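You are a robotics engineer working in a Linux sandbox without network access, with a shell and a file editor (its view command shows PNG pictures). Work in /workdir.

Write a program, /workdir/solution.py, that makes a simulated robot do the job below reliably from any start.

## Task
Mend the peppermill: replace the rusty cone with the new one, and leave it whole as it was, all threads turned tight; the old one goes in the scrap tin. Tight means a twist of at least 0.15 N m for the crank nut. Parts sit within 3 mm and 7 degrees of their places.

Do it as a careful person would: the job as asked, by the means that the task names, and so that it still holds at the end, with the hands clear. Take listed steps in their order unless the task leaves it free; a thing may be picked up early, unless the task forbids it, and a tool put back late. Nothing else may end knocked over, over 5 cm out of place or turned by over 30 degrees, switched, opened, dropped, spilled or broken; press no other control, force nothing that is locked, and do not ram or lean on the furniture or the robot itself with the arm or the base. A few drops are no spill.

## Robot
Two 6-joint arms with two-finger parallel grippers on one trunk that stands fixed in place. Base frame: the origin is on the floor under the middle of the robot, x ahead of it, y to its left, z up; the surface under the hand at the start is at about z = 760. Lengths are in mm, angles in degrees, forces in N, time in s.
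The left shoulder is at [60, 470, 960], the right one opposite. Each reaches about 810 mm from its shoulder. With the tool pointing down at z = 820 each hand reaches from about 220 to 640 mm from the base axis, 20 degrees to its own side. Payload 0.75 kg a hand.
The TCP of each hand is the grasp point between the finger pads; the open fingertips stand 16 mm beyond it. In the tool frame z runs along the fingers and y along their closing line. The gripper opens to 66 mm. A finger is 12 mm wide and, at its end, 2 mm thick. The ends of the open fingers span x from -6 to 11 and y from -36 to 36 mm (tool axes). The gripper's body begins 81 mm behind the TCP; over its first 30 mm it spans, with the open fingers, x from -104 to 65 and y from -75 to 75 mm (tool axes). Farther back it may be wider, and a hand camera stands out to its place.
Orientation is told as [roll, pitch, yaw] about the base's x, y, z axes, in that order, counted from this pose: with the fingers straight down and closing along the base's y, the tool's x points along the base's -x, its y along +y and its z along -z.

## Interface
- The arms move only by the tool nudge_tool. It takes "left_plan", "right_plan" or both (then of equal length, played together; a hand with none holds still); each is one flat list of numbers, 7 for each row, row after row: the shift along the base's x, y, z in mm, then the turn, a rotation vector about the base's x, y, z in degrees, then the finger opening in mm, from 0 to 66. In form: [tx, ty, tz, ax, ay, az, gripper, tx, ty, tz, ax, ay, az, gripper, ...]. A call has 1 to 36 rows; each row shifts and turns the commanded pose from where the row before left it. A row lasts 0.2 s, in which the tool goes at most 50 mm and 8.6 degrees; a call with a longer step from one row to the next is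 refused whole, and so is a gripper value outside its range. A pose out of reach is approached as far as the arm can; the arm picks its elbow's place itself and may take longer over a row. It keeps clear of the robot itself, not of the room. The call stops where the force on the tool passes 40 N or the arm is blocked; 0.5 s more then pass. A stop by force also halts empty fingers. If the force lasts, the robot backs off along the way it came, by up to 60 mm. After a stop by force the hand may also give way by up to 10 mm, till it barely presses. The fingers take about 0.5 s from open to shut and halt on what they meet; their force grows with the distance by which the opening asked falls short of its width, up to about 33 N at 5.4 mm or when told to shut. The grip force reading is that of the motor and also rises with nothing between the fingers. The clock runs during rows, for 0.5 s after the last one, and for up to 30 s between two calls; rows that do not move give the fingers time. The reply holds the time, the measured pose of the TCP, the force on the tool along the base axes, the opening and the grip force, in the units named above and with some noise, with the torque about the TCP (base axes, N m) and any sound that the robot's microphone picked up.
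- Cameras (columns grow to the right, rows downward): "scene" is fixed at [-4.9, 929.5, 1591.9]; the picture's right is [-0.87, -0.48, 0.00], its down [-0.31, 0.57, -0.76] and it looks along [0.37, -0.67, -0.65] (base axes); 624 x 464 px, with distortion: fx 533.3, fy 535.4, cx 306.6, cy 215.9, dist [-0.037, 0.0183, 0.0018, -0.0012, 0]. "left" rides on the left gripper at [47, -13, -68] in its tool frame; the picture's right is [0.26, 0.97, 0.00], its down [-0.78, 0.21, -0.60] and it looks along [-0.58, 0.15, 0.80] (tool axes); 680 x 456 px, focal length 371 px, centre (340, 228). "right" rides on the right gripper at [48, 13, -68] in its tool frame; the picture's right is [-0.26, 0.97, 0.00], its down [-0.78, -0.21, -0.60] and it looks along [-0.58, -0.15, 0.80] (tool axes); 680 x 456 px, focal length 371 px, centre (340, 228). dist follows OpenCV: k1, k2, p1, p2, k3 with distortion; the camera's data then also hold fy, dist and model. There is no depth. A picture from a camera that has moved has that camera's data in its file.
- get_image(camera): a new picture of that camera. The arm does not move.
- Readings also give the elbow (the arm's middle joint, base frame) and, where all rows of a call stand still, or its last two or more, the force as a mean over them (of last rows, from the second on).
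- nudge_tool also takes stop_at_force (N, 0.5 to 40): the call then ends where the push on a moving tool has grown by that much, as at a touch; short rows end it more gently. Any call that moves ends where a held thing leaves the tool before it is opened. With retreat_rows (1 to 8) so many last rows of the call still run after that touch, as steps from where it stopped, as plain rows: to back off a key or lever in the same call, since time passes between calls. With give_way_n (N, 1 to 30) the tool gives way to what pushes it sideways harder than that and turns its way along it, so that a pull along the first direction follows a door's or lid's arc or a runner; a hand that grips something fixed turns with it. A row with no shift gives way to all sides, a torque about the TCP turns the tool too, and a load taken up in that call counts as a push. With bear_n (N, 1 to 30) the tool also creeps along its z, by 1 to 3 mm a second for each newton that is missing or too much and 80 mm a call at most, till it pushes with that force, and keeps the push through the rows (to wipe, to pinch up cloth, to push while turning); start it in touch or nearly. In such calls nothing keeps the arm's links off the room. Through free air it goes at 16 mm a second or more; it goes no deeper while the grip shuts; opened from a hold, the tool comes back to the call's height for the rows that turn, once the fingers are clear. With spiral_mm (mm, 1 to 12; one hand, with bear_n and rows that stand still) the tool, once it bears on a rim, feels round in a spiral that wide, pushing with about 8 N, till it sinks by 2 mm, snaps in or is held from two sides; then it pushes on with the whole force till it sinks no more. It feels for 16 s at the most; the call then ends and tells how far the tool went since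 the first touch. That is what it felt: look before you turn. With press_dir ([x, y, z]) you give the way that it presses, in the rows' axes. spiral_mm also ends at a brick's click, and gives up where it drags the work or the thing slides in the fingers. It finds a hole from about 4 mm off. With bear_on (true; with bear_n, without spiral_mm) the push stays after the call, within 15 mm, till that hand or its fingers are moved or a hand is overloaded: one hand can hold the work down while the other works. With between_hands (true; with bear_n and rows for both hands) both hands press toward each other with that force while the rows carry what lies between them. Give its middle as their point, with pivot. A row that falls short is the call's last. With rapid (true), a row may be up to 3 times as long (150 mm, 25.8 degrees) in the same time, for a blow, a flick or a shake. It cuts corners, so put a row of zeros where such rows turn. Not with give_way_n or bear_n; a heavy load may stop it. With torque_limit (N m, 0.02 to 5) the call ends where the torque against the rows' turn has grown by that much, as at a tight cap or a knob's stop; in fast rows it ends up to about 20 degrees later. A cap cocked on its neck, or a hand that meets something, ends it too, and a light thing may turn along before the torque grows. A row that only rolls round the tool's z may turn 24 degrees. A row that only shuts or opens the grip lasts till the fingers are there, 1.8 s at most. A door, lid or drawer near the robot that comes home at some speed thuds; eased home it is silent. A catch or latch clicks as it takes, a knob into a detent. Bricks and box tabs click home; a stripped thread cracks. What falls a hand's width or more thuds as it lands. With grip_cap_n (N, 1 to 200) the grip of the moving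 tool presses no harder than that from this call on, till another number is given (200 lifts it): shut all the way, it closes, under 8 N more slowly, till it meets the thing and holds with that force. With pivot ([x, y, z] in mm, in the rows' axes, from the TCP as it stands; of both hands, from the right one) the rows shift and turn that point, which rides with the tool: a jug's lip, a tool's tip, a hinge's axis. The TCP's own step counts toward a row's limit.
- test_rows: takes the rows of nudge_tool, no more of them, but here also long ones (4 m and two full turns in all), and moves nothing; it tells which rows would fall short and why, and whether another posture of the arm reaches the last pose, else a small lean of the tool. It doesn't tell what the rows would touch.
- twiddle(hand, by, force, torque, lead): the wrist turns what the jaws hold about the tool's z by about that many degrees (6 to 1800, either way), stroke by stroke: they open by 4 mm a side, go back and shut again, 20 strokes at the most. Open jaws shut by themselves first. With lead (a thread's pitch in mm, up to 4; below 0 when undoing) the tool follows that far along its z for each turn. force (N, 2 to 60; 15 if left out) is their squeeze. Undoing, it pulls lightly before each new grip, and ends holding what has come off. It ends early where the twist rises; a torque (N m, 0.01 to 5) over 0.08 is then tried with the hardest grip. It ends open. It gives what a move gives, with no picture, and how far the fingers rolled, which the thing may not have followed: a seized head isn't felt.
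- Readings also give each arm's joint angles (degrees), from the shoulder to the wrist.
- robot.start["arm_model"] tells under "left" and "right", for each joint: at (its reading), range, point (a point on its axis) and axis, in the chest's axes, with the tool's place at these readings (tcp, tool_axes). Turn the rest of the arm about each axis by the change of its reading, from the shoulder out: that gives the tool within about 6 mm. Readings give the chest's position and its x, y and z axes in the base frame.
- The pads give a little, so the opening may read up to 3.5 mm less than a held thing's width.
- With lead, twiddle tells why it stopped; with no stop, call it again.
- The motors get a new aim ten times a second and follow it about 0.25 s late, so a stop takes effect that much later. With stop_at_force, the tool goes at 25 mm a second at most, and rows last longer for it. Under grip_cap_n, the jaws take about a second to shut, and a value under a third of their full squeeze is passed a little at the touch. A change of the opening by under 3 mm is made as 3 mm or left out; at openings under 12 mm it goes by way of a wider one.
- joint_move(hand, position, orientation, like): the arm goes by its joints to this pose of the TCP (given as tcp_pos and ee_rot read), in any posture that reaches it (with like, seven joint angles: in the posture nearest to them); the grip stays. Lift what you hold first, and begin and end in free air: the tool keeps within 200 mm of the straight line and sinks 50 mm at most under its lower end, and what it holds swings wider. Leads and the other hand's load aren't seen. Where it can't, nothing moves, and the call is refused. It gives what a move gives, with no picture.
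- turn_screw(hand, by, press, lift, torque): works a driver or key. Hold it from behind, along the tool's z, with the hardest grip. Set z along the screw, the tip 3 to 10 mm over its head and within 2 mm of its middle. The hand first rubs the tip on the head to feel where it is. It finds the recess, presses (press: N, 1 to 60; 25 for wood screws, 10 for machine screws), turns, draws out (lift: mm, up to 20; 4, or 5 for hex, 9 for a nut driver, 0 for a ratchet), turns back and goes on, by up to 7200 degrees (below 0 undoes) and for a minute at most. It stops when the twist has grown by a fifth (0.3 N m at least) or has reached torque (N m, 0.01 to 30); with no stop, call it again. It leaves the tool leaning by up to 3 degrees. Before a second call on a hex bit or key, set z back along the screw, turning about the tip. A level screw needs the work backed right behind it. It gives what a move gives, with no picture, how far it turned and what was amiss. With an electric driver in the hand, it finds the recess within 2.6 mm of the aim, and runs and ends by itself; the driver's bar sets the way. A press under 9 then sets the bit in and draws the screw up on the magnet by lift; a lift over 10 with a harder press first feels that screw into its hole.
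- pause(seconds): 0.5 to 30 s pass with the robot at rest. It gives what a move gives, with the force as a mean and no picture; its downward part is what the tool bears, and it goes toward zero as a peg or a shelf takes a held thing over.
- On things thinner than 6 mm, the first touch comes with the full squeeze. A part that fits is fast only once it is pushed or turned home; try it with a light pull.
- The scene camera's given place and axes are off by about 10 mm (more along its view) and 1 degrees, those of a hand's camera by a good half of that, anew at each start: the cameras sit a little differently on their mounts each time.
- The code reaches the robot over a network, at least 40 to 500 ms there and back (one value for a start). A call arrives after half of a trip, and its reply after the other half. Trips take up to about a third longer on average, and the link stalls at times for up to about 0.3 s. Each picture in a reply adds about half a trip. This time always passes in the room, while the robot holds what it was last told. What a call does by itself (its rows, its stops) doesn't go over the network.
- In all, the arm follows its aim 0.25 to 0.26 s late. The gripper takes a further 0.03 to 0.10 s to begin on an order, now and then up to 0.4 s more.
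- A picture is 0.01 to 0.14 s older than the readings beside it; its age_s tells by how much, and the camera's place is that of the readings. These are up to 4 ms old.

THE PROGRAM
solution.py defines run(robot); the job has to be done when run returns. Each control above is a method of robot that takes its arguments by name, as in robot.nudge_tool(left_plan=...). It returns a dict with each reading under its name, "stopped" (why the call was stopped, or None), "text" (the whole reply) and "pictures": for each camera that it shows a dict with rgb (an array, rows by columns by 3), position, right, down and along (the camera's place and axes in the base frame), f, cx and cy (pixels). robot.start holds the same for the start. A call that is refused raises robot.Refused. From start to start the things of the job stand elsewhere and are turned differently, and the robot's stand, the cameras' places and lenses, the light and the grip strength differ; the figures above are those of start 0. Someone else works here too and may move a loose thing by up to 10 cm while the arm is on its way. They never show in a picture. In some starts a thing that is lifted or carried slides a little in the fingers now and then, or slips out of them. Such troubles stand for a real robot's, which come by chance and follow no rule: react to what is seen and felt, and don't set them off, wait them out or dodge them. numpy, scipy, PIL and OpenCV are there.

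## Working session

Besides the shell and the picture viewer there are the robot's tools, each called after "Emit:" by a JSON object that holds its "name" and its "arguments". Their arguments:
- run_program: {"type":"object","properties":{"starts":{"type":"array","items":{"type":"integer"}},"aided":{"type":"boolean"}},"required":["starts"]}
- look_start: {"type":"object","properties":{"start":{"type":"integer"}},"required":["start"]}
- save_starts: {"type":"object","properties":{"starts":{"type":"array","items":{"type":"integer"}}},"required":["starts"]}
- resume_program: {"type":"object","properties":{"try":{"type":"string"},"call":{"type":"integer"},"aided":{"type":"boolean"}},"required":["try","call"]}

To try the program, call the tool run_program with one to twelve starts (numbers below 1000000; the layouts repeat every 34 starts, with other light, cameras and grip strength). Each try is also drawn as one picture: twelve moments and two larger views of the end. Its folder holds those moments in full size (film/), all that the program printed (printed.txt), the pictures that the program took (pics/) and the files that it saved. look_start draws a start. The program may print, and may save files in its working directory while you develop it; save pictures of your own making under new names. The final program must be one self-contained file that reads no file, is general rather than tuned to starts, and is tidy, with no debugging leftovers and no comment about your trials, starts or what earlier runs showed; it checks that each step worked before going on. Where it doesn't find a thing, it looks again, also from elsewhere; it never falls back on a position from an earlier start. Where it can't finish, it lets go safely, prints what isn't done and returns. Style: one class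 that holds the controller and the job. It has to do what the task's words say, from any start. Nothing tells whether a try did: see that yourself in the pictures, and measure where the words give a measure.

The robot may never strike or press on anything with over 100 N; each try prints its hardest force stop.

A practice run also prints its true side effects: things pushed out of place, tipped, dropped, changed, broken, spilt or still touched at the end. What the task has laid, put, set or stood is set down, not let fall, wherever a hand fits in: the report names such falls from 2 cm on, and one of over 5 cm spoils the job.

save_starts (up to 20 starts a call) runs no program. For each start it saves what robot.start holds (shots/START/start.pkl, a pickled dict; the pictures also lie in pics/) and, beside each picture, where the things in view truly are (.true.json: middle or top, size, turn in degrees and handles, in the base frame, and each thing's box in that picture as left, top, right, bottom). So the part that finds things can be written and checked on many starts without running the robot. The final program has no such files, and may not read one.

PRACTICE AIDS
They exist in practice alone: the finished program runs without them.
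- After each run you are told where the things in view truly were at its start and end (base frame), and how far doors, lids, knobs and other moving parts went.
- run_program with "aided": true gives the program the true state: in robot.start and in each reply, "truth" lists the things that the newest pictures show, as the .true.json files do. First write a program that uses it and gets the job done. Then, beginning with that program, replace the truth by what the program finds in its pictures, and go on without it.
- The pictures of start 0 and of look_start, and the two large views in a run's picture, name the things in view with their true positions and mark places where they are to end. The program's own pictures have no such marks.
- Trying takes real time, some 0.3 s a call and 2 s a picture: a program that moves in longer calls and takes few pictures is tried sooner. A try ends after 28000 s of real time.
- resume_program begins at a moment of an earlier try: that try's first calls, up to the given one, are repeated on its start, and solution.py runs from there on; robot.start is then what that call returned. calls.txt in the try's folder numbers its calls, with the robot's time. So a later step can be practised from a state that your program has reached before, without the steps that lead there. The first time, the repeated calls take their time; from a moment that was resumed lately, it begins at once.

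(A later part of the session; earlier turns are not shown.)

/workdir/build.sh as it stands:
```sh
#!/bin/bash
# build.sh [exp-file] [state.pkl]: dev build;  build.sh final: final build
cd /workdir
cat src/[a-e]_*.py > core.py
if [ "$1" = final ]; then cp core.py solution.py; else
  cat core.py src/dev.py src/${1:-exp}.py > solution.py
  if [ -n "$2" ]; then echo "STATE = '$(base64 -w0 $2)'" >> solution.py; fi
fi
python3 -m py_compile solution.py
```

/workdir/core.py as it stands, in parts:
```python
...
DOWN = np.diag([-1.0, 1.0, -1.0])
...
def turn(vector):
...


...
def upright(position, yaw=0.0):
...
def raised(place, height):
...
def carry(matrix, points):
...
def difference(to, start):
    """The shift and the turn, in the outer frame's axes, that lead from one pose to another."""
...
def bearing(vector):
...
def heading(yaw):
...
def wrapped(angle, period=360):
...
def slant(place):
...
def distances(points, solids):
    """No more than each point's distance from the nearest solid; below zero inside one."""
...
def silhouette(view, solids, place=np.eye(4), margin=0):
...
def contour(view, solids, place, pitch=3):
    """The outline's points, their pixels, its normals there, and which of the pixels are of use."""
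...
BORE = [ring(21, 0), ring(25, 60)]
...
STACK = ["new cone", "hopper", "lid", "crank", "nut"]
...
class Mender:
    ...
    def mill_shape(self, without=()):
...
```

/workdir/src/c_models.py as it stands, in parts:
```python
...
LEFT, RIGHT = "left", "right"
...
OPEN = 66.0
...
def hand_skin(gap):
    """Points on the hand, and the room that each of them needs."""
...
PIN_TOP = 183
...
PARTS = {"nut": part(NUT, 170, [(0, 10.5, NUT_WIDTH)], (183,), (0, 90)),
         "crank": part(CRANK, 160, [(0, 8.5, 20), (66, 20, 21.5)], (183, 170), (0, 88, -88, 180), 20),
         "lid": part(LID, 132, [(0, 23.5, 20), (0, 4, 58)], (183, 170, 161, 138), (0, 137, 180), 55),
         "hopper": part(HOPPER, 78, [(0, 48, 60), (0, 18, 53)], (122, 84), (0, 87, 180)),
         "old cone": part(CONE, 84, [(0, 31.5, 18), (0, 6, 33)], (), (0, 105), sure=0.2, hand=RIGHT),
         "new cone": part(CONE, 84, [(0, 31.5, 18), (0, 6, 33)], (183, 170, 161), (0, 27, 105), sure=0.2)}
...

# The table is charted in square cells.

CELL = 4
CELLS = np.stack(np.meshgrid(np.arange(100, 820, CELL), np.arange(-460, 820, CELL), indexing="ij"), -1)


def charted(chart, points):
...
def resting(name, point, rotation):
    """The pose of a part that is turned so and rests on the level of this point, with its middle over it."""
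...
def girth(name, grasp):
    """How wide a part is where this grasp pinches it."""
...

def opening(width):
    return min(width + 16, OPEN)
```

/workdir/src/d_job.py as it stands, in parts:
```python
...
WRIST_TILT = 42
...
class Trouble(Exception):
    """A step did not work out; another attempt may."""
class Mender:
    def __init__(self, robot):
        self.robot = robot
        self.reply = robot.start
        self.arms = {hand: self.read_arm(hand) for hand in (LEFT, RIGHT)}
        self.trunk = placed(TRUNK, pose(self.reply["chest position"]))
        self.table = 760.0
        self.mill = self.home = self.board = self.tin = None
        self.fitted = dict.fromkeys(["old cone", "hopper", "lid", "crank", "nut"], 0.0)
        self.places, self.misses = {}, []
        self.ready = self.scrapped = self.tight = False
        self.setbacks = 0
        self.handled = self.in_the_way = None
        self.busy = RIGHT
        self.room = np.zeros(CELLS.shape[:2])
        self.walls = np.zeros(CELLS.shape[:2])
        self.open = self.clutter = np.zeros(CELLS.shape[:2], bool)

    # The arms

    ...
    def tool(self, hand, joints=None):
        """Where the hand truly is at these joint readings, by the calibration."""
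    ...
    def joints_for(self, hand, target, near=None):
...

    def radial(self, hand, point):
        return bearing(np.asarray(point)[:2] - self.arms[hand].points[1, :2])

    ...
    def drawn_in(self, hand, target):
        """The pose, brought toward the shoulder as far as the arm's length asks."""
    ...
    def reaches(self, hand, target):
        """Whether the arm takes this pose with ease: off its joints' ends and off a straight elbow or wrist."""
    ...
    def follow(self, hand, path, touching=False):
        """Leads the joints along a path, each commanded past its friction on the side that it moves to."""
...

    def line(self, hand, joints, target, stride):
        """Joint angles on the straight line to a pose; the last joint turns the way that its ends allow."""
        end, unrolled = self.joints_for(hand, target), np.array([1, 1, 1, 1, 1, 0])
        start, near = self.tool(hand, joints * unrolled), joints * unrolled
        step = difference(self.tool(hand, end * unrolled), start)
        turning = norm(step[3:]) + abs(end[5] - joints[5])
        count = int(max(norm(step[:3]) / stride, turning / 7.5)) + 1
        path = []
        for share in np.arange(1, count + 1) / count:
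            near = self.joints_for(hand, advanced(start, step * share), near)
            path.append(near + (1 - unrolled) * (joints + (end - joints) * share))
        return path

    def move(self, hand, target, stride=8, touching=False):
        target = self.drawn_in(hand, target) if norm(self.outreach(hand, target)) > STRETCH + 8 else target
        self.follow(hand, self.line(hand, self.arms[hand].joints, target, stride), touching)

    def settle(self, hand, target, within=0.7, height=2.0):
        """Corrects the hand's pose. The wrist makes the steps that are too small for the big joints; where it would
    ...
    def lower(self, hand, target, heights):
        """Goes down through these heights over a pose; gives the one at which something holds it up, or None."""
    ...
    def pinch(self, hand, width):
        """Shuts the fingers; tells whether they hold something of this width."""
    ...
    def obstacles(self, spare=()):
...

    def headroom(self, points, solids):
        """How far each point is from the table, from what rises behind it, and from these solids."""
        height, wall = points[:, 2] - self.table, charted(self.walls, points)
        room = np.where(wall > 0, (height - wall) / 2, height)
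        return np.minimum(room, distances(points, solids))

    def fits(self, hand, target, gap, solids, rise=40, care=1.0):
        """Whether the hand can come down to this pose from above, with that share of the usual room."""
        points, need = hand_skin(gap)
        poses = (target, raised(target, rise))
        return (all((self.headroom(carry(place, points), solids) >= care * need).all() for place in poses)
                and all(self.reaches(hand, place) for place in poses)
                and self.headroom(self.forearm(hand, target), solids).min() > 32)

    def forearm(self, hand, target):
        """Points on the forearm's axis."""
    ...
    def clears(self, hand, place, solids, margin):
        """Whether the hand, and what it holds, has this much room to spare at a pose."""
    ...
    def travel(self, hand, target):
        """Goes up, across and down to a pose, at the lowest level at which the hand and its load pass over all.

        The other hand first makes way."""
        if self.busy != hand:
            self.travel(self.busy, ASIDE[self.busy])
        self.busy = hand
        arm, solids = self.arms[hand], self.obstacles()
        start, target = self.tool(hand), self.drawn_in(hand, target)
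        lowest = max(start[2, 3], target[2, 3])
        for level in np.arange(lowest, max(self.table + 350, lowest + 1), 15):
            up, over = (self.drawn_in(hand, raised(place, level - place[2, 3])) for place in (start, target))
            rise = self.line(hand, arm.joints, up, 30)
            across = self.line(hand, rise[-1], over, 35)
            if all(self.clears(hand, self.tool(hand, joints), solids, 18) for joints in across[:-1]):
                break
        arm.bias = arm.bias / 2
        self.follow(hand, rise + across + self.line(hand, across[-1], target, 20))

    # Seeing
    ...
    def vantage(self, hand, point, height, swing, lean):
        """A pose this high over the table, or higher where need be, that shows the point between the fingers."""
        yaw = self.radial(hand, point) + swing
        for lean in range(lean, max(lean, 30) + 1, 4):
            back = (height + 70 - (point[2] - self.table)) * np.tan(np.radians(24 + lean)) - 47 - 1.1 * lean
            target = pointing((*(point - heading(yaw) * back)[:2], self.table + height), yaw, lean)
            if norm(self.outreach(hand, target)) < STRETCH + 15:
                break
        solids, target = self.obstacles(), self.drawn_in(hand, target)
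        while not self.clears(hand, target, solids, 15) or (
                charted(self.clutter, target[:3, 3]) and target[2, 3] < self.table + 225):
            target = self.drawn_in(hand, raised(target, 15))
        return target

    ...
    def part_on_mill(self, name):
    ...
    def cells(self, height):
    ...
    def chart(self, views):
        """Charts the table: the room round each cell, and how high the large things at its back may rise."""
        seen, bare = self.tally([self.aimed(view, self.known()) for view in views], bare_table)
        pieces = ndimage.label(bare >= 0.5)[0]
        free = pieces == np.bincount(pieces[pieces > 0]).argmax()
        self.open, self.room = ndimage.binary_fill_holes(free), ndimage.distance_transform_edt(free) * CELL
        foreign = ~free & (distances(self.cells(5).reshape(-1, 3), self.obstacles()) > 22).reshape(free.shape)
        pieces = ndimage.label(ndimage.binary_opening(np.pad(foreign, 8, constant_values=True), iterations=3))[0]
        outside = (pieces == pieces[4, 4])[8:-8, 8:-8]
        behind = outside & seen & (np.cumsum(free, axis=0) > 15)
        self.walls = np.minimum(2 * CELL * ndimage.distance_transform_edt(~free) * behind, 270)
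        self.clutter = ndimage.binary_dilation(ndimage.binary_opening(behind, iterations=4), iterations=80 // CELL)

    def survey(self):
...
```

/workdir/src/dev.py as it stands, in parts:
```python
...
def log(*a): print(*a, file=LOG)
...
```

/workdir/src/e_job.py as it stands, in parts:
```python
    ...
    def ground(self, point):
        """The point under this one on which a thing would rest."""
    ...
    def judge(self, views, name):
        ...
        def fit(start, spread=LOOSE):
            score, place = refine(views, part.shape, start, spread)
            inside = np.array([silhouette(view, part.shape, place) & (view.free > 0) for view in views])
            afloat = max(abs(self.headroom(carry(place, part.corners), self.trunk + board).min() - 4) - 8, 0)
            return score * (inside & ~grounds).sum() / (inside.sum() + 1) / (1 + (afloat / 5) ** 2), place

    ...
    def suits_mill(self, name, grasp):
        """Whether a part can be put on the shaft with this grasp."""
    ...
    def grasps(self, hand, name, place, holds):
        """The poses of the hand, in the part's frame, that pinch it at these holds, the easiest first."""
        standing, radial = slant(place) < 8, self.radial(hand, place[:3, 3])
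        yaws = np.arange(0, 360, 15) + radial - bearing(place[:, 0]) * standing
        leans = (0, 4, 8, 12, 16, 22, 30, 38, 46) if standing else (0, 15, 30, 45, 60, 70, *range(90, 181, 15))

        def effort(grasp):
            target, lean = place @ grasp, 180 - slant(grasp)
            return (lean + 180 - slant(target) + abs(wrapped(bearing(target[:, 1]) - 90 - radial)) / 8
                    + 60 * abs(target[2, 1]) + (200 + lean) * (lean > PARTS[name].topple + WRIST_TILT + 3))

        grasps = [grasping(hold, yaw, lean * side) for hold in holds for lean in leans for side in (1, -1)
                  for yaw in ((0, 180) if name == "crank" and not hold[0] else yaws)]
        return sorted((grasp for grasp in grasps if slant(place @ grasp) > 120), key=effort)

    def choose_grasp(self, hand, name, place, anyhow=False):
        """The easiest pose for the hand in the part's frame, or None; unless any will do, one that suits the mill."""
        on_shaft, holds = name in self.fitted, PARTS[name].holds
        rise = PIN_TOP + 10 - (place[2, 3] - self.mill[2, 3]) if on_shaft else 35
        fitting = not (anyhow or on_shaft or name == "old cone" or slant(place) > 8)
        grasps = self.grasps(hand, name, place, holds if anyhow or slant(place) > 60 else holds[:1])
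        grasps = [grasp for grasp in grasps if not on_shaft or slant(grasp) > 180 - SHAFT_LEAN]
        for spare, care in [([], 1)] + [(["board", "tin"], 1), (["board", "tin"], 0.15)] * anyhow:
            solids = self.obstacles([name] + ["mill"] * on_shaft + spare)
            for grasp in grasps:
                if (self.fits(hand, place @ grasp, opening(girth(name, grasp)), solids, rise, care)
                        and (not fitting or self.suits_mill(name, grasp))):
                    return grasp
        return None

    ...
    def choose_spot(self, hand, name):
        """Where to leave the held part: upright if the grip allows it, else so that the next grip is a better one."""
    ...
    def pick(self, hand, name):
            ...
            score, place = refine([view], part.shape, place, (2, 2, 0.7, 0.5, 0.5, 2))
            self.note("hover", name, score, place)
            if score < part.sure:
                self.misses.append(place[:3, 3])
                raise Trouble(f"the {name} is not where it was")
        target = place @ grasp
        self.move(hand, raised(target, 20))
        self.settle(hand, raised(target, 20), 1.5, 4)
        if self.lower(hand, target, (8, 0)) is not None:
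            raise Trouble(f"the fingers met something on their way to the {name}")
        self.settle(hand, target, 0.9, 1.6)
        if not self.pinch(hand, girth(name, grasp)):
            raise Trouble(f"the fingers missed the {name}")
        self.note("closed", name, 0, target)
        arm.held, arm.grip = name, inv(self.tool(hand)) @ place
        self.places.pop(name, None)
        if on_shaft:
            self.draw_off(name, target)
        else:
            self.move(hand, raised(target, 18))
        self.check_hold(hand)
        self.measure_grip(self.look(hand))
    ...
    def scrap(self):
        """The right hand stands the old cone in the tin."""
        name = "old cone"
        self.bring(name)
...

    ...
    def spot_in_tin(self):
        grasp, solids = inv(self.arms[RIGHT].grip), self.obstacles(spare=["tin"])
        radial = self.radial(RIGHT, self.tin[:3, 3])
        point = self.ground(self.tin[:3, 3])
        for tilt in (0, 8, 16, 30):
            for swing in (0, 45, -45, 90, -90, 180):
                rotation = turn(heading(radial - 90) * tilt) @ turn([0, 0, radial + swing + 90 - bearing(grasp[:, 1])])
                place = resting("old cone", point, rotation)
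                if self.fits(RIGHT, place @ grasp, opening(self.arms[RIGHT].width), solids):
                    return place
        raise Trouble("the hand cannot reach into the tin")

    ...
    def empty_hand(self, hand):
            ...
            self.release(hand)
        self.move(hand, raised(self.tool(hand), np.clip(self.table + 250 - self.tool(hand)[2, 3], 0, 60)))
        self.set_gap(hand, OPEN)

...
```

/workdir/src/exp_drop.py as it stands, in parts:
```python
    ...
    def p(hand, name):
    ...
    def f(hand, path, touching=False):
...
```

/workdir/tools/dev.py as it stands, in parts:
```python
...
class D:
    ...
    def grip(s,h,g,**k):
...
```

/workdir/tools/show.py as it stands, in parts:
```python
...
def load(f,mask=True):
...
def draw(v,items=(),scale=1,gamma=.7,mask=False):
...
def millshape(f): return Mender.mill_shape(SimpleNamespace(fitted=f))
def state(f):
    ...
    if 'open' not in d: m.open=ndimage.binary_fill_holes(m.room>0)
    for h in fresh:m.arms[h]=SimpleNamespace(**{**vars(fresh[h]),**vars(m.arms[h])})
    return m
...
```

View /workdir/v/a.png

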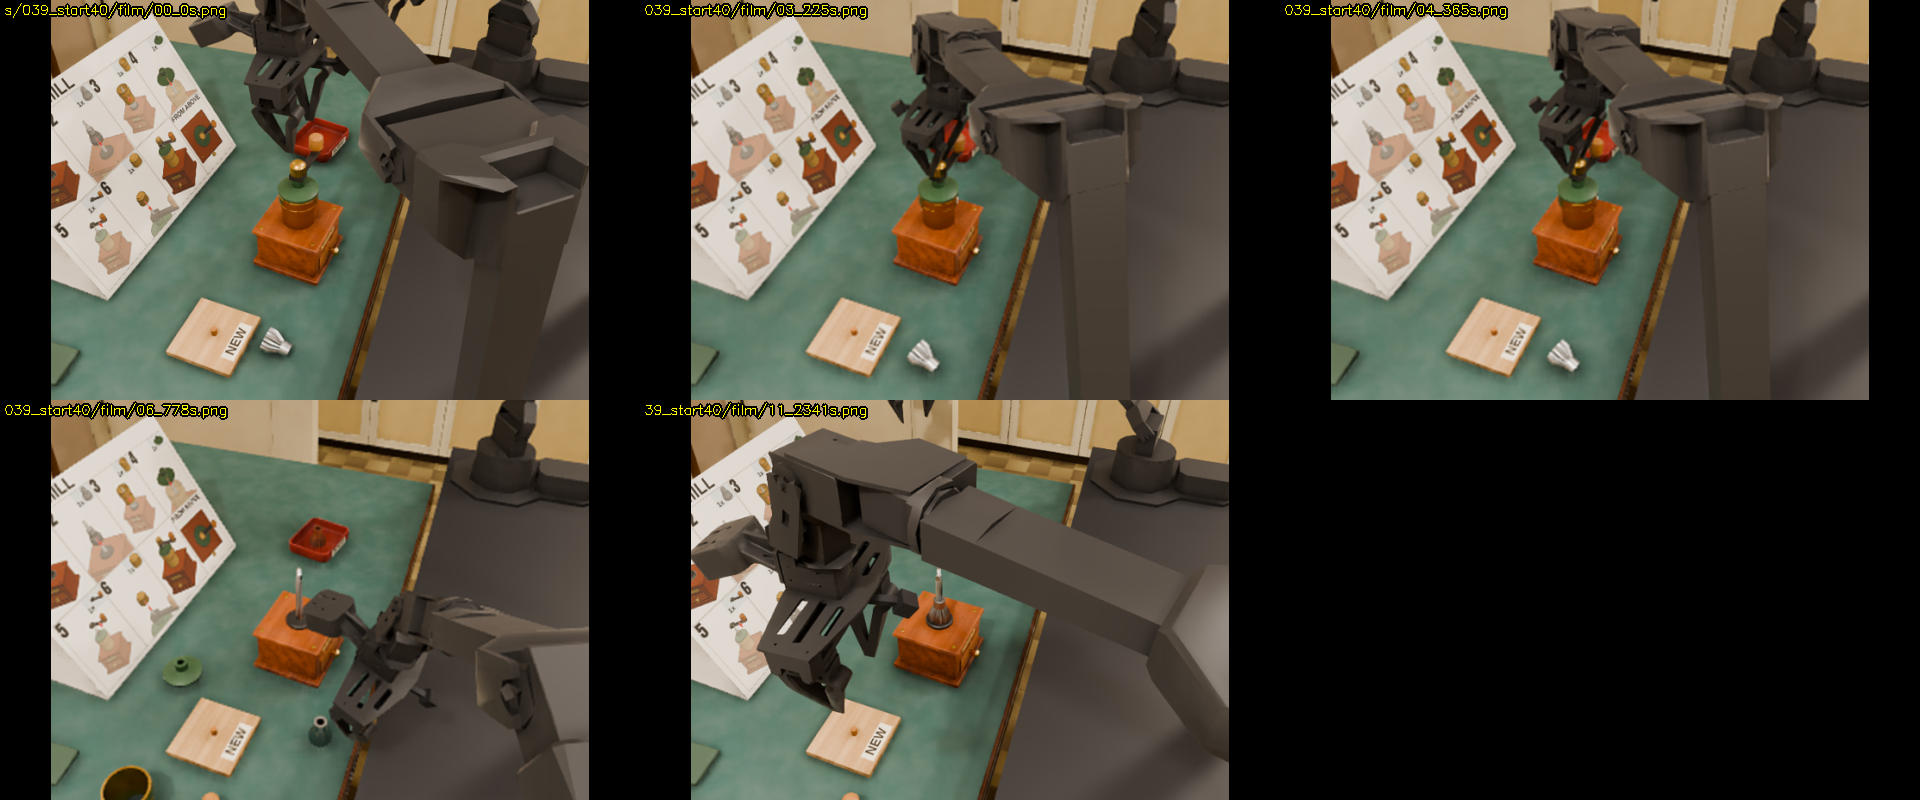

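```bash
cd /workdir && ls runs/039_start40/v4[5-9]*.png | tr '\n' ' '; python3 tools/mont.py v/a.png 3 0.9 runs/039_start40/v005.png runs/039_start40/v45[89].png runs/039_start40/v46[0]*.png runs/039_start40/v469.png runs/039_start40/v471.png 2>&1 | tail -1
```

```text
runs/039_start40/v452.png runs/039_start40/v462.png runs/039_start40/v465.png runs/039_start40/v467.png runs/039_start40/v469.png runs/039_start40/v471.png runs/039_start40/v473.png runs/039_start40/v475.png runs/039_start40/v477.png runs/039_start40/v479.png runs/039_start40/v481.png runs/039_start40/v483.png runs/039_start40/v485.png runs/039_start40/v487.png runs/039_start40/v489.png runs/039_start40/v491.png runs/039_start40/v493.png runs/039_start40/v495.png runs/039_start40/v497.png runs/039_start40/v499.png 
```

```bash
cd /workdir && python3 tools/mont.py v/a.png 3 0.9 runs/039_start40/v005.png runs/039_start40/v4{69,71,73}.png runs/039_start40/v51[5-9].png 2>&1 | tail -1
```

```text
(no output)
```

View /workdir/v/a.png

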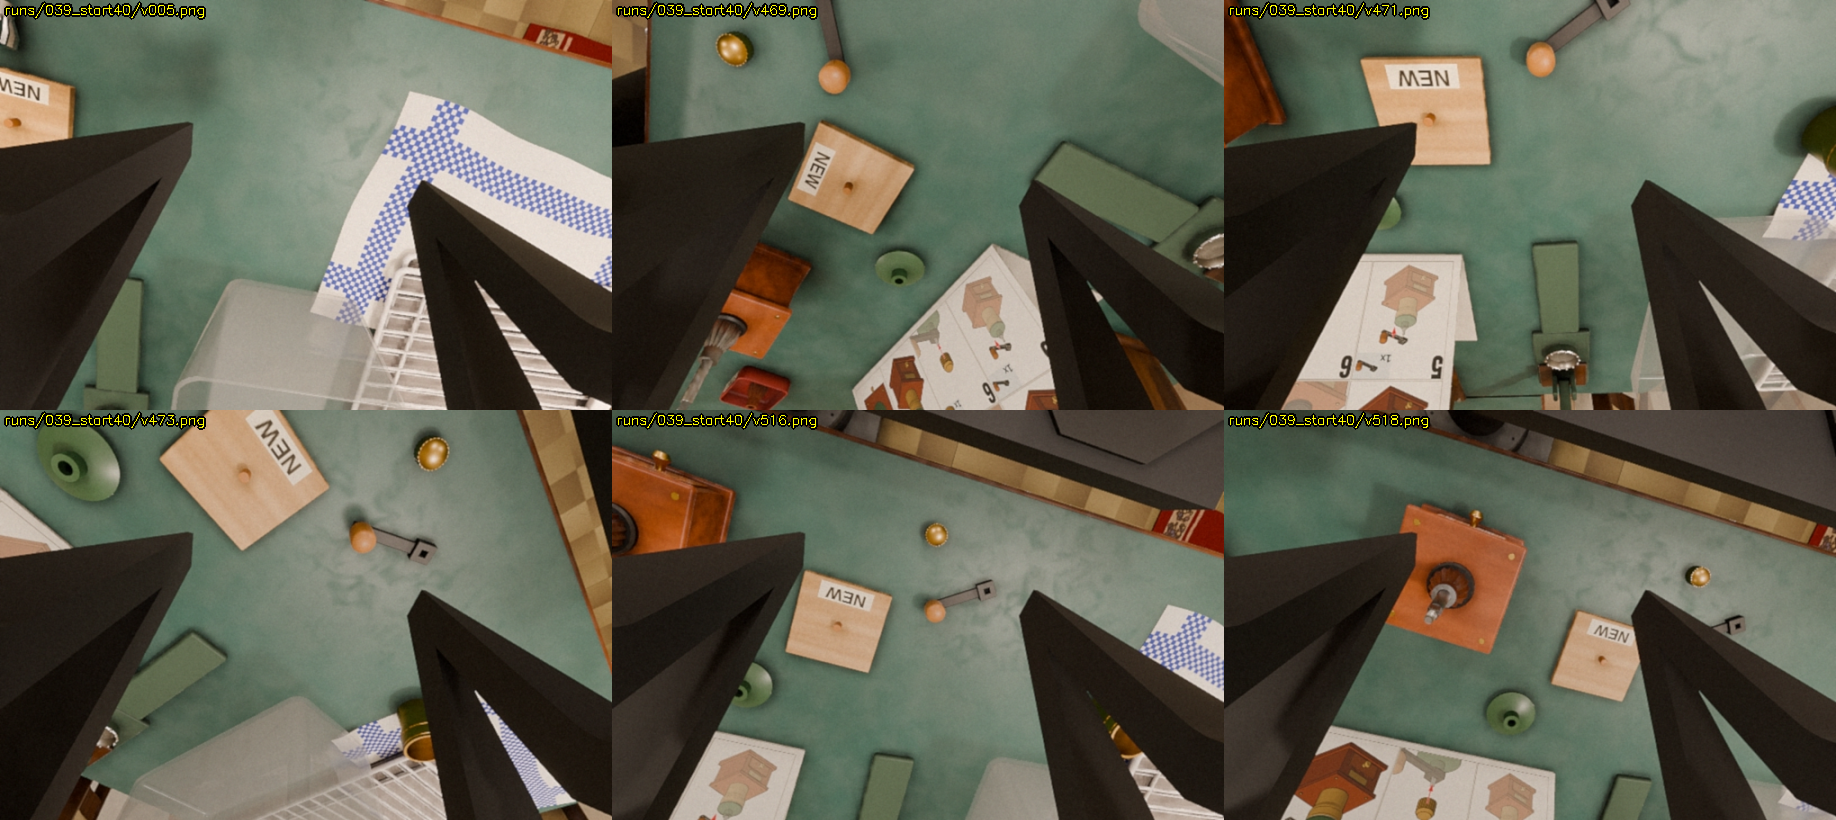

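```bash
cd /workdir && python3 - <<'E'
import re
def sub(f,a,b):
    s=open(f).read(); assert s.count(a)==1,(f,a,s.count(a)); open(f,'w').write(s.replace(a,b))
D,E,C='src/d_job.py','src/e_job.py','src/c_models.py'
# joints' ends
sub(D,'''    def radial(self, hand, point):''','''    def beside(self, hand, target, joints):
        """The joint angles for a pose that lie next to these, as far as the joints' ends allow."""
        end, (low, high) = self.joints_for(hand, self.drawn_in(hand, target), joints), self.arms[hand].limits
        return np.clip(joints + wrapped(end - joints), low + 4, high - 4)

    def radial(self, hand, point):''')
sub(D,'''    def line(self, hand, joints, target, stride):
        """Joint angles on the straight line to a pose; the last joint turns the way that its ends allow."""
        end, unrolled = self.joints_for(hand, target), np.array([1, 1, 1, 1, 1, 0])
''','''    def line(self, hand, joints, end, stride):
        """Joint angles that lead the hand on a straight line from one posture to another, within the joints' ends."""
        unrolled, (low, high) = np.array([1, 1, 1, 1, 1, 0]), self.arms[hand].limits
''')
sub(D,'''            path.append(near + (1 - unrolled) * (joints + (end - joints) * share))
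        return path
''','''            path.append(near + (1 - unrolled) * (joints + (end - joints) * share))
        return list(np.clip(path, low + 4, high - 4))
''')
sub(D,'''        self.follow(hand, self.line(hand, self.arms[hand].joints, target, stride), touching)
''','''        self.follow(hand, self.line(hand, self.arms[hand].joints, self.joints_for(hand, target), stride), touching)

    def lift(self, hand, height):
        joints = self.arms[hand].joints
        self.follow(hand, self.line(hand, joints, self.beside(hand, raised(self.tool(hand), height), joints), 8))
''')
sub(D,'''        start, target = self.tool(hand), self.drawn_in(hand, target)
        lowest = max(start[2, 3], target[2, 3])
        for level in np.arange(lowest, max(self.table + 350, lowest + 1), 15):
            up, over = (self.drawn_in(hand, raised(place, level - place[2, 3])) for place in (start, target))
            rise = self.line(hand, arm.joints, up, 30)
            across = self.line(hand, rise[-1], over, 35)
            if all(self.clears(hand, self.tool(hand, joints), solids, 18) for joints in across[:-1]):
                break
        arm.bias = arm.bias / 2
        self.follow(hand, rise + across + self.line(hand, across[-1], target, 20))
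''','''        start, target = self.tool(hand), self.drawn_in(hand, target)
        lowest, end = max(start[2, 3], target[2, 3]), self.joints_for(hand, target)
        for level in np.arange(lowest, max(self.table + 350, lowest + 1), 15):
            up, over = (self.beside(hand, raised(place, level - place[2, 3]), joints)
                        for place, joints in ((start, arm.joints), (target, end)))
            across = self.line(hand, up, over, 35)
            if all(self.clears(hand, self.tool(hand, joints), solids, 18) for joints in across[:-1]):
                break
        arm.bias = arm.bias / 2
        self.follow(hand, self.line(hand, arm.joints, up, 30) + across + self.line(hand, over, end, 20))
''')
sub(E,'''        self.move(hand, raised(self.tool(hand), np.clip(self.table + 250 - self.tool(hand)[2, 3], 0, 60)))
''','''        self.lift(hand, np.clip(self.table + 250 - self.tool(hand)[2, 3], 0, 60))
''')
# sheer walls
sub(D,'''    def headroom(self, points, solids):
        """How far each point is from the table, from what rises behind it, and from these solids."""
        height, wall = points[:, 2] - self.table, charted(self.walls, points)
        room = np.where(wall > 0, (height - wall) / 2, height)
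        return np.minimum(room, distances(points, solids))

    def fits(self, hand, target, gap, solids, rise=40, care=1.0):
        """Whether the hand can come down to this pose from above, with that share of the usual room."""
        points, need = hand_skin(gap)
        poses = (target, raised(target, rise))
        return (all((self.headroom(carry(place, points), solids) >= care * need).all() for place in poses)
                and all(self.reaches(hand, place) for place in poses)
                and self.headroom(self.forearm(hand, target), solids).min() > 32)
''','''    def headroom(self, points, solids, sheer=True):
        """How far each point is from the table, from these solids, and from the large things at the table's back.

        These are taken to rise sheer, or else to lean away as the leaflet does."""
        height, wall = points[:, 2] - self.table, charted(self.walls, points)
        room = np.minimum(np.where(wall > 0, (height - wall) / 2, height), distances(points, solids))
        return np.minimum(room, np.maximum(charted(self.leeway, points), height - WALL)) if sheer else room

    def fits(self, hand, target, gap, solids, rise=40, sheer=True, care=1.0):
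        """Whether the hand can come down to this pose from above, with that share of the usual room."""
        points, need = hand_skin(gap)
        poses = (target, raised(target, rise))
        return (all((self.headroom(carry(place, points), solids, sheer) >= care * need).all() for place in poses)
                and all(self.reaches(hand, place) for place in poses)
                and self.headroom(self.forearm(hand, target), solids, sheer).min() > 32)
''')
sub(D,'''        while not self.clears(hand, target, solids, 15) or (
                charted(self.clutter, target[:3, 3]) and target[2, 3] < self.table + 225):
''','''        while not self.clears(hand, target, solids, 15):
''')
sub(D,'''        self.walls = np.zeros(CELLS.shape[:2])
        self.open = self.clutter = np.zeros(CELLS.shape[:2], bool)
''','''        self.walls = np.zeros(CELLS.shape[:2])
        self.leeway = np.full(CELLS.shape[:2], np.inf)
        self.open = np.zeros(CELLS.shape[:2], bool)
''')
sub(D,'''* behind, 270)
        self.clutter = ndimage.binary_dilation(ndimage.binary_opening(behind, iterations=4), iterations=80 // CELL)
''','''* behind, WALL)
        self.leeway = CELL * ndimage.distance_transform_edt(~ndimage.binary_opening(behind, iterations=4))
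''')
sub(C,'''CELL = 4
''','''CELL = 4
WALL = 270
''')
sub(C,'# The table is charted in square cells.','# The table is charted in square cells. The things at its back are no higher than WALL.')
sub(E,'self.trunk + board).min() - 4)','self.trunk + board, False).min() - 4)')
# grasps
sub(E,'''        for spare, care in [([], 1)] + [(["board", "tin"], 1), (["board", "tin"], 0.15)] * anyhow:
            solids = self.obstacles([name] + ["mill"] * on_shaft + spare)
            for grasp in grasps:
                if (self.fits(hand, place @ grasp, opening(girth(name, grasp)), solids, rise, care)
                        and (not fitting or self.suits_mill(name, grasp))):
''','''        for boldness in range(4 if anyhow else 2):
            solids = self.obstacles([name] + ["mill"] * on_shaft + ["board", "tin"] * (boldness > 1))
            for grasp in grasps:
                if (self.fits(hand, place @ grasp, opening(girth(name, grasp)), solids, rise, not boldness,
                              1 if boldness < 3 else 0.15)
                        and straddles(name, place, grasp) and (not fitting or self.suits_mill(name, grasp))):
''')
sub(C,'''def opening(width):
    return min(width + 16, OPEN)
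''','''def opening(width):
    return min(width + 16, OPEN)


def straddles(name, place, grasp):
    """Whether the open fingers come down past the part itself."""
    points = carry(place @ grasp, hand_skin(opening(girth(name, grasp)))[0])
    swept = np.vstack([points + (0, 0, height) for height in range(0, 36, 4)])
    return distances(carry(inv(place), swept), PARTS[name].shape).min() > 1
''')
sub(E,'''            target, lean = place @ grasp, 180 - slant(grasp)
            return (lean + 180 - slant(target) + abs(wrapped(bearing(target[:, 1]) - 90 - radial)) / 8
                    + 60 * abs(target[2, 1]) + (200 + lean) * (lean > PARTS[name].topple + WRIST_TILT + 3))
''','''            target, lean = place @ grasp, (180 - slant(grasp)) * (standing or name != "old cone")
            return (lean + 180 - slant(target) + abs(wrapped(bearing(target[:, 1]) - 90 - radial)) / 8
                    + 60 * abs(target[2, 1]) + (200 + lean) * (lean > PARTS[name].topple + WRIST_TILT + 3)
                    + sum(max(40 - norm(difference(target, failed)), 0) for failed in self.blocked))
''')
sub(E,'''        if self.lower(hand, target, (8, 0)) is not None:
            raise Trouble(f"the fingers met something on their way to the {name}")
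        self.settle(hand, target, 0.9, 1.6)
        if not self.pinch(hand, girth(name, grasp)):
            raise Trouble(f"the fingers missed the {name}")
''','''        self.blocked.append(target)
        if self.lower(hand, target, (8, 0)) is not None:
            raise Trouble(f"the fingers met something on their way to the {name}")
        self.settle(hand, target, 0.9, 1.6)
        if not self.pinch(hand, girth(name, grasp)):
            raise Trouble(f"the fingers missed the {name}")
        self.blocked = []
''')
sub(D,'self.places, self.misses = {}, []','self.places, self.misses, self.blocked = {}, [], []')
sub(E,'''        """The poses of the hand, in the part's frame, that pinch it at these holds, the easiest first."""
''','''        """The poses of the hand, in the part's frame, that pinch it at these holds, the easiest first.

        A pose counts as harder if the part cannot be stood up from it, or if one like it has just failed."""
''')
sub(E,'''        grasp, solids = inv(self.arms[RIGHT].grip), self.obstacles(spare=["tin"])
        radial = self.radial(RIGHT, self.tin[:3, 3])
        point = self.ground(self.tin[:3, 3])
        for tilt in (0, 8, 16, 30):
            for swing in (0, 45, -45, 90, -90, 180):
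                rotation = turn(heading(radial - 90) * tilt) @ turn([0, 0, radial + swing + 90 - bearing(grasp[:, 1])])
                place = resting("old cone", point, rotation)
                if self.fits(RIGHT, place @ grasp, opening(self.arms[RIGHT].width), solids):
                    return place
''','''        """A pose in the tin for the held cone: upright if the grip allows it, else as it lies in an upright hand."""
        arm, solids = self.arms[RIGHT], self.obstacles(spare=["tin"])
        grasp, radial = inv(arm.grip), self.radial(RIGHT, self.tin[:3, 3])
        for level in (turn([0, 0, 90 - bearing(grasp[:, 1])]), DOWN @ arm.grip[:3, :3]):
            for lean, swing in product((0, 8, 16, 30), (0, 45, -45, 90, -90, 180)):
                rotation = turn(heading(radial - 90) * lean) @ turn([0, 0, radial + swing]) @ level
                place = resting("old cone", self.ground(self.tin[:3, 3]), rotation)
                if slant(place @ grasp) > 145 and self.fits(RIGHT, place @ grasp, opening(arm.width), solids):
                    return place
''')
sub(E,'"""The right hand stands the old cone in the tin."""','"""The right hand puts the old cone in the tin."""')
sub('tools/show.py',"    for h in fresh:","    if 'leeway' not in d: m.leeway=CELL*ndimage.distance_transform_edt(~ndimage.binary_opening(m.walls>0,iterations=4))\n    for h in fresh:")
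E
./build.sh exp_drop
cat > tools/t8.py <<'E'
from show import *
import time
seen=set()
for run in sorted(glob.glob('runs/03[3-9]_*'))[::-1]:
    s=int(run.split('start')[1])%34
    ns=sorted(int(f.split('_')[-1][:-4]) for f in glob.glob(run+'/state_*.pkl'))
    if s in seen or len(ns)<4: continue
    seen.add(s); m=state(run+'/state_%d.pkl'%ns[1]); t0=time.time(); out=[]
    if m.mill is None: continue
    A=m.arms['left']
    for name in ['nut','crank','lid','hopper','old cone']:
        pl=m.part_on_mill(name); g=m.choose_grasp('left',name,pl)
        if g is None: out.append(name+' NONE'); break
        sheer=m.fits('left',pl@g,opening(girth(name,g)),m.obstacles([name,'mill']),PIN_TOP+10-PARTS[name].seat)
        A.held,A.grip,A.width=name,inv(g),girth(name,g); m.fitted.pop(name); A.joints=m.joints_for('left',raised(pl@g,PIN_TOP+10-PARTS[name].seat))
        try: p=m.choose_spot('left',name); m.places[name]=p; out.append('%d%s(%d,%d)'%(180-slant(g),'' if sheer else '!',*p[:2,3]))
        except Trouble as e: out.append(str(e))
        A.held=None
    if 'new cone' in m.places:
        pl=m.places['new cone']; g=m.choose_grasp('left','new cone',pl); g=m.choose_grasp('left','new cone',pl,True) if g is None else g
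        out.append('nc t%d '%slant(pl)+('NONE' if g is None else '%d%s'%(180-slant(g),'' if m.fits('left',pl@g,opening(girth('new cone',g)),m.obstacles(['new cone']),35) else '!')))
    print(s,*out,'%.0fs'%(time.time()-t0),flush=True)
E
timeout 550 python3 tools/t8.py
```

```text
32 0(388,228) 0(357,298) 0(516,260) 4(356,404) 0(356,-12) nc t0 0 10s
29 0(372,212) 0(296,196) 0(468,228) 4(292,292) 0(260,4) nc t0 0 1s
28 0(292,180) 0(255,253) 0(420,212) 0(276,420) 0(244,-28) nc t0 0 11s
27 0(372,260) 0(346,341) 0(532,228) 0(372,500) 0(324,4) nc t25 14 4s
6 0(292,356) 0(259,440) 0(420,404) 0(500,260) 0(260,-44) nc t105 89 4s
5 0(324,196) 0(468,200) 0(308,452) 0(420,484) 0(276,-60) nc t100 89 3s
2 7(404,228) 11(357,298) 7(372,404) 11(548,212) 11(356,-44) nc t0 11 4s
1 0(324,244) 0(293,315) 0(340,436) 0(452,452) 0(292,-12) nc t0 0 1s
4 0(372,292) 0(357,380) 4(404,468) 4(532,388) 4(340,-28) nc t103 70 2s
33 0(308,228) 0(292,349) 0(276,132) 0(340,36) 0(260,-28) nc t0 0 1s
31 0(324,244) 0(293,315) 0(324,436) 0(436,468) 0(276,-12) nc t0 0 1s
22 0(276,212) 0(259,287) 0(436,228) 0(276,436) 0(260,-12) nc t28 15 1s
10 0(308,212) 0(285,68) 0(276,308) 0(500,340) 0(260,-12) nc t0 0 1s
30 0(356,196) 0(298,147) 4(452,228) 4(276,260) 4(260,4) nc t0 4 1s
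26 0(292,180) 0(451,250) 0(292,308) 0(276,84) 0(292,-12) nc t0 0 1s
24 0(340,260) 0(354,349) 0(516,292) 0(308,436) 0(292,4) nc t24 0 1s
23 0(340,228) 0(292,300) 0(340,420) 0(452,452) 0(308,4) nc t0 0 1s
21 0(324,244) 0(276,316) 0(324,436) 0(516,212) 0(292,-28) nc t0 0 3s
20 0(340,180) 0(307,255) 4(324,356) 4(308,84) 4(340,-12) nc t0 4 1s
19 0(340,228) 0(292,300) 0(340,420) 0(548,228) 0(292,-28) nc t25 14 1s
18 0(452,260) 0(387,409) 4(500,484) 4(420,580) 4(404,4) nc t0 4 13s
17 0(276,196) 0(420,215) 0(276,420) 0(276,292) 0(260,-44) nc t0 0 1s
9 0(324,228) 0(280,339) 0(324,436) 0(516,244) 0(292,4) nc t27 0 1s
16 0(308,244) 0(297,385) 0(516,212) 0(388,452) 0(292,3) nc t21 0 2s
15 0(436,180) 0(267,163) 0(372,260) 0(484,292) 0(260,-28) nc t0 0 1s
13 0(324,292) 0(439,273) 0(308,388) 0(308,20) 0(388,4) nc t0 0 8s
12 0(372,292) 0(455,288) 0(356,388) 0(324,20) 0(404,3) nc t31 45 15s
```

```bash
cd /workdir && cat > tools/t9.py <<'E'
from show import *
import time
m=state('runs/039_start61/state_496.pkl'); far=upright((300,900,m.table)); rng=np.random.default_rng(0)
for name,tilts in (('nut',(0,90)),('crank',(0,88,-88,'inv')),('lid',(0,137,180)),('hopper',(0,87,180)),('new cone',(0,27,105)),('old cone',(0,105))):
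  for tilt in tilts:
    m.places={k:far for k in STACK[1:]}; m.fitted={}; out=[]; t0=time.time()
    for k in range(8):
        p=np.array([rng.uniform(330,520),rng.uniform(400,470),m.table])
        R=turn([tilt,0,0]) if tilt!='inv' else turn([180,0,0])@turn([0,20.5,0])
        pl=resting(name,p,turn([0,0,rng.uniform(0,360)])@R)
        g=m.choose_grasp('left',name,pl); a=''
        if g is None: g=m.choose_grasp('left',name,pl,True); a='*'
        out.append('NONE' if g is None else '%d/%d/w%d%s'%(180-slant(g),180-slant(pl@g),girth(name,g),a))
    print(name,tilt,*out,'%.0fs'%(time.time()-t0),flush=True)
E
timeout 550 python3 tools/t9.py
```

```text
nut 0 0/0/w24 0/0/w24 0/0/w24 0/0/w24 0/0/w24* 0/0/w24 0/0/w24 0/0/w24 2s
nut 90 59/30/w24 70/20/w24 59/30/w24 70/20/w24 45/45/w24 59/30/w24 59/30/w24 70/21/w24* 1s
crank 0 0/0/w20 0/0/w20 0/0/w21* 7/7/w20 0/0/w20 0/0/w20 0/0/w20 0/0/w20 1s
crank 88 59/28/w21 59/28/w21 89/2/w21* 89/2/w21 89/2/w21 89/4/w21* 59/28/w21 59/28/w21 1s
crank -88 45/43/w21 89/6/w21 89/10/w21 59/28/w21 59/28/w21 59/28/w21 89/4/w21 59/28/w21 1s
crank inv 120/39/w21 120/39/w21 164/6/w21 120/43/w21 120/39/w21 120/40/w21 150/14/w21 119/39/w21 1s
lid 0 0/0/w20 0/0/w20 0/0/w20 0/0/w20 0/0/w20 0/0/w20 0/0/w20 0/0/w20 0s
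lid 137 135/3/w58 150/14/w58 120/17/w58 120/17/w58 89/47/w58 105/32/w58 89/47/w58 89/47/w58 2s
lid 180 135/45/w58 135/45/w58 135/45/w58 135/45/w58 135/45/w58 135/45/w58 135/45/w58 135/45/w58 1s
hopper 0 0/0/w60 0/0/w60 0/0/w60 0/0/w60 0/0/w60 0/0/w60 0/0/w60 0/0/w60 0s
hopper 87 59/29/w53 59/27/w60 45/42/w60 70/18/w53 30/57/w60 45/42/w60 70/17/w53 45/42/w53 1s
hopper 180 135/45/w53 135/45/w53 135/45/w53 134/45/w53 135/45/w53 135/45/w53 135/45/w53 135/45/w53 1s
new cone 0 0/0/w18 0/0/w18 0/0/w18 0/0/w18 0/0/w18 0/0/w18 0/0/w18 0/0/w18 0s
new cone 27 0/27/w18 0/27/w18 0/27/w18 0/27/w18 0/27/w18 30/4/w18 30/4/w18 0/27/w18 0s
new cone 105 89/18/w18 105/4/w18 70/35/w33 70/35/w33 59/45/w33 105/5/w18 105/5/w18 120/16/w33 1s
old cone 0 0/0/w18 0/0/w18 0/0/w18 0/0/w18 0/0/w18 0/0/w18 0/0/w18 0/0/w18 1s
old cone 105 105/3/w18 105/2/w18 89/15/w33 119/15/w33 105/10/w33 105/6/w18 105/0/w18 89/15/w33 1s
```

```bash
cd /workdir && cat tools/moved.py | head -20; python3 tools/moved.py runs/039_start39 | cut -c1-200 | tail -30; grep -n -B6 "mill is not" runs/039_start36/log.txt | cut -c1-140 | head -20
```

```text
import pickle,numpy as np,sys
c=pickle.load(open(sys.argv[1]+'/calls.pkl','rb'))
names=sys.argv[2].split(','); thr=float(sys.argv[3]); lo=int(sys.argv[4]) if len(sys.argv)>4 else 0; hi=int(sys.argv[5]) if len(sys.argv)>5 else 1e9
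last={}
for n,k,a,r in c:
    for t in r.get('truth',[]):
        if 'centre' in t and t['name'] in names:
            p=np.array(t['centre']+[t['yaw'],t['tilt']])
            if t['name'] not in last or np.linalg.norm(p-last[t['name']])>thr:
                if lo<=n<=hi: print(n,t['name'],p.astype(int))
                last[t['name']]=p
122-#485 examine hopper 0.53 [468.9 468.1 756.1] yaw -55 tilt 0
123-#488 hover hopper 0.77 [468.4 467.6 756.9] yaw -55 tilt 0
124-#496 closed hopper 0.00 err [ 0.2  0.1  0.1  0.   0.1 -0.3] F [-1.3, 0.8, -0.1] gap 58.6
125-#498 grip hopper 0.73 [-0.7  0.   0.4 -0.   0.2  0.7]
126-#500 grip hopper 0.65 [ 0.1 -0.  -0.  -0.  -0.1 -0. ]
127-#500 mill  0.07 [-0.4 -0.4  0.8 -0.   0.   0.4]
128:#500 TROUBLE the mill is not where it wasTraceback (most recent call last):
  File "/workdir/tools/moved.py", line 3, in <module>
    names=sys.argv[2].split(','); thr=float(sys.argv[3]); lo=int(sys.argv[4]) if len(sys.argv)>4 else 0; hi=int(sys.argv[5]) if len(sys.argv)>5 else 1e9
          ~~~~~~~~^^^
IndexError: list index out of range
```

```bash
cd /workdir && python3 tools/moved.py runs/039_start39 "scrap tin,peppermill" 3 | tail -20; sed -n 128,138p runs/039_start36/log.txt | cut -c1-140; python3 - <<'E'
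import sys; sys.path.insert(0,'tools')
from show import *
v=load('runs/039_start36/v500.png'); d=v.d
a=draw(v,[(millshape(d['fitted']),d['mill'])])
v=load('runs/039_start63/'+[l for l in open('runs/039_start63/log.txt') if 'aimed hopper' in l][0].split()[0].replace('#','v')+'.png') if 0 else None
cv2.imwrite('v/a.png',a)
E
grep -h -B1 "aimed hopper" runs/03[89]*/log.txt | grep " mill \|grip" | head -3; for f in runs/03[89]*/log.txt; do grep -A1 "grip hopper" $f | grep " mill " | cut -c1-18 | tr '\n' ' '; done
```

```text
1 peppermill [389  73 851 -91   0]
1 scrap tin [ 465 -162  772 -102    0]
141 peppermill [389  76 851 -89   0]
239 peppermill [387  79 851 -88   0]
377 scrap tin [ 445 -158  772 -104    0]
773 peppermill [390  77 851 -89   0]
775 peppermill [393  75 851 -90   0]
778 peppermill [388  77 851 -93   0]
803 peppermill [390  76 852 -95   0]
876 peppermill [391  77 852 -98   0]
#500 TROUBLE the mill is not where it was
== saved 500  18:47:21
#502 grip hopper 0.74 [-0.1 -0.  -0.  -0.   0.   0.2]
#505 down hopper 0.00 err [-0.6 -0.7 -0.9 -0.1 -0.3 -0.3] F [-5.2, -0.2, 3.7] gap 58.6
#512 mill  0.47 [-0.4  0.4  1.1  0.1  0.   0.1]
== saved 512 {'new cone': 0.0} 18:47:41
#517 examine hopper 0.65 [467.9 467.7 756.7] yaw -54 tilt 0
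#520 hover hopper 0.78 [467.1 467.6 757. ] yaw -54 tilt 0
#525 closed hopper 0.00 err [ 0.3  0.5 -1.   0.   0.  -0.2] F [1.4, -0.9, 0.9] gap 58.3
#527 grip hopper 0.74 [ 1.5  0.6  0.4  0.1 -0.4  0.1]
#528 INJECTED DROP hopper at [-13.  383.5 151.5]
#393 mill  0.54 [-0.2 -0.1  0.8  0.1  0.1  0.2]
#631 mill  0.49 [-0.5 -0.1  0.9  0.1  0.  -0.2]
#435 mill  0.52 [-0.6  0.3  0.7  0.   0.1 -0.1]
#393 mill  0.54 [- #631 mill  0.49 [- #435 mill  0.52 [- #476 mill  0.58 [- #420 mill  0.45 [- #524 mill  0.50 [  #392 mill  0.59 [- #500 mill  0.07 [- #571 mill  0.48 [- #405 mill  0.60 [- #514 mill  0.52 [- 
```

View /workdir/v/a.png

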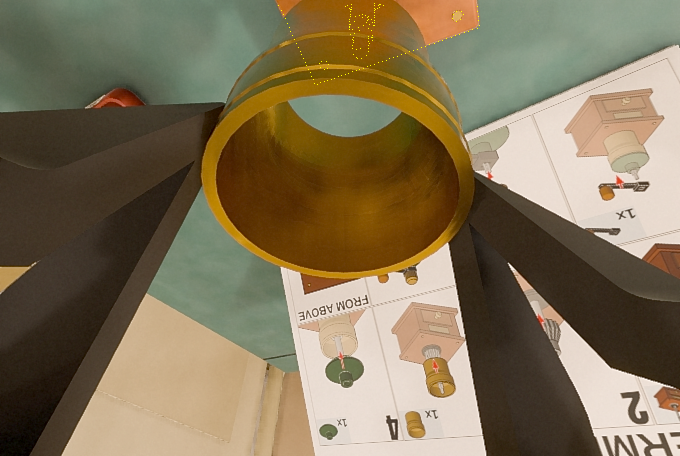

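```bash
cd /workdir && cat > tools/t10.py <<'E'
from show import *
import re
rows=[]
for run in sorted(glob.glob('runs/03[5-9]_*')):
    for l in open(run+'/log.txt'):
        g=re.match(r'#(\d+) mill  ([\d.]+)',l)
        if not g: continue
        f=run+'/v%03d.png'%int(g[1])
        try: d=pickle.load(open(f[:-4]+'.pkl','rb'))
        except: continue
        if not d['held']: continue
        if d['held']!='hopper' and float(g[2])>.42: continue
        v=load(f); P=d['tool']@d['grip']; loose=[n for n in('crank','nut') if n in d['fitted']]
        v.free[silhouette(v,PARTS[d['held']].shape,P,4)]=0
        if d['held']=='hopper' and (P-d['mill'])[2,3]>PIN_TOP-30: v.free|=np.all([silhouette(v,[r],P) for r in BORE],axis=0)
        rows.append((round(contour(v,Mender.mill_shape(SimpleNamespace(fitted=d['fitted']),loose),d['mill'])[3].mean(),2),g[2],d['held'],int(180-slant(d['tool'])),int((P-d['mill'])[2,3]),run[5:]+'#'+g[1]))
for r in sorted(rows)[:24]: print(*r)
print(len(rows))
E
python3 tools/t10.py; sed -n '/#36[0-9]/,/#38[0-9]/p' runs/039_start39/log.txt | cut -c1-150
```

```text
0.03 0.07 hopper 12 199 039_start36#500
0.08 0.10 hopper 4 204 037_start29#571
0.09 0.08 hopper 4 202 037_start29#528
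0.09 0.12 hopper 4 203 037_start29#602
0.1 0.58 hopper 0 81 037_start27#295
0.1 0.59 hopper 0 85 039_start62#272
0.11 0.25 hopper 0 80 038_start10#248
0.11 0.29 hopper 0 83 038_start31#291
0.11 0.64 hopper 0 81 035_start17#267
0.12 0.27 hopper 0 82 038_start31#269
0.12 0.56 hopper 0 82 039_start35#267
0.12 0.60 hopper 0 81 039_start61#284
0.13 0.36 hopper 0 81 038_start22#275
0.13 0.37 hopper 0 82 038_start33#268
0.13 0.54 hopper 0 81 037_start28#273
0.13 0.62 hopper 11 80 039_start36#308
0.13 0.63 hopper 0 79 035_start23#280
0.13 0.63 hopper 0 83 037_start29#373
0.13 0.65 hopper 0 83 037_start24#285
0.13 0.66 hopper 3 81 035_start20#303
0.14 0.27 hopper 0 79 038_start32#314
0.14 0.39 hopper 3 80 038_start4#289
0.14 0.67 hopper 0 81 035_start22#284
0.15 0.53 hopper 0 80 039_start39#314
53
#362 hover old cone 0.37 [280.1 -66.4 759.8] yaw -116 tilt 0
#368 closed old cone 0.00 err [ 0.5  0.8  0.3 -0.1 -0.2  0.2] F [2.7, 2.9, 0.0] gap 18.3
#370 grip old cone 0.49 [0.4 0.1 1.3 0.4 0.7 0.1]
#372 grip old cone 0.41 [-0.  -0.2  0.2 -0.2 -0.1 -0.2]
#376 down old cone 2.12 err [ 2.2  0.2  2.1  0.2 -0.3  0. ] F [2.4, 2.5, 10.4] gap 18.3
#384 examine old cone 0.38 [ 454.8 -168.7  762.5] yaw -155 tilt 1
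```

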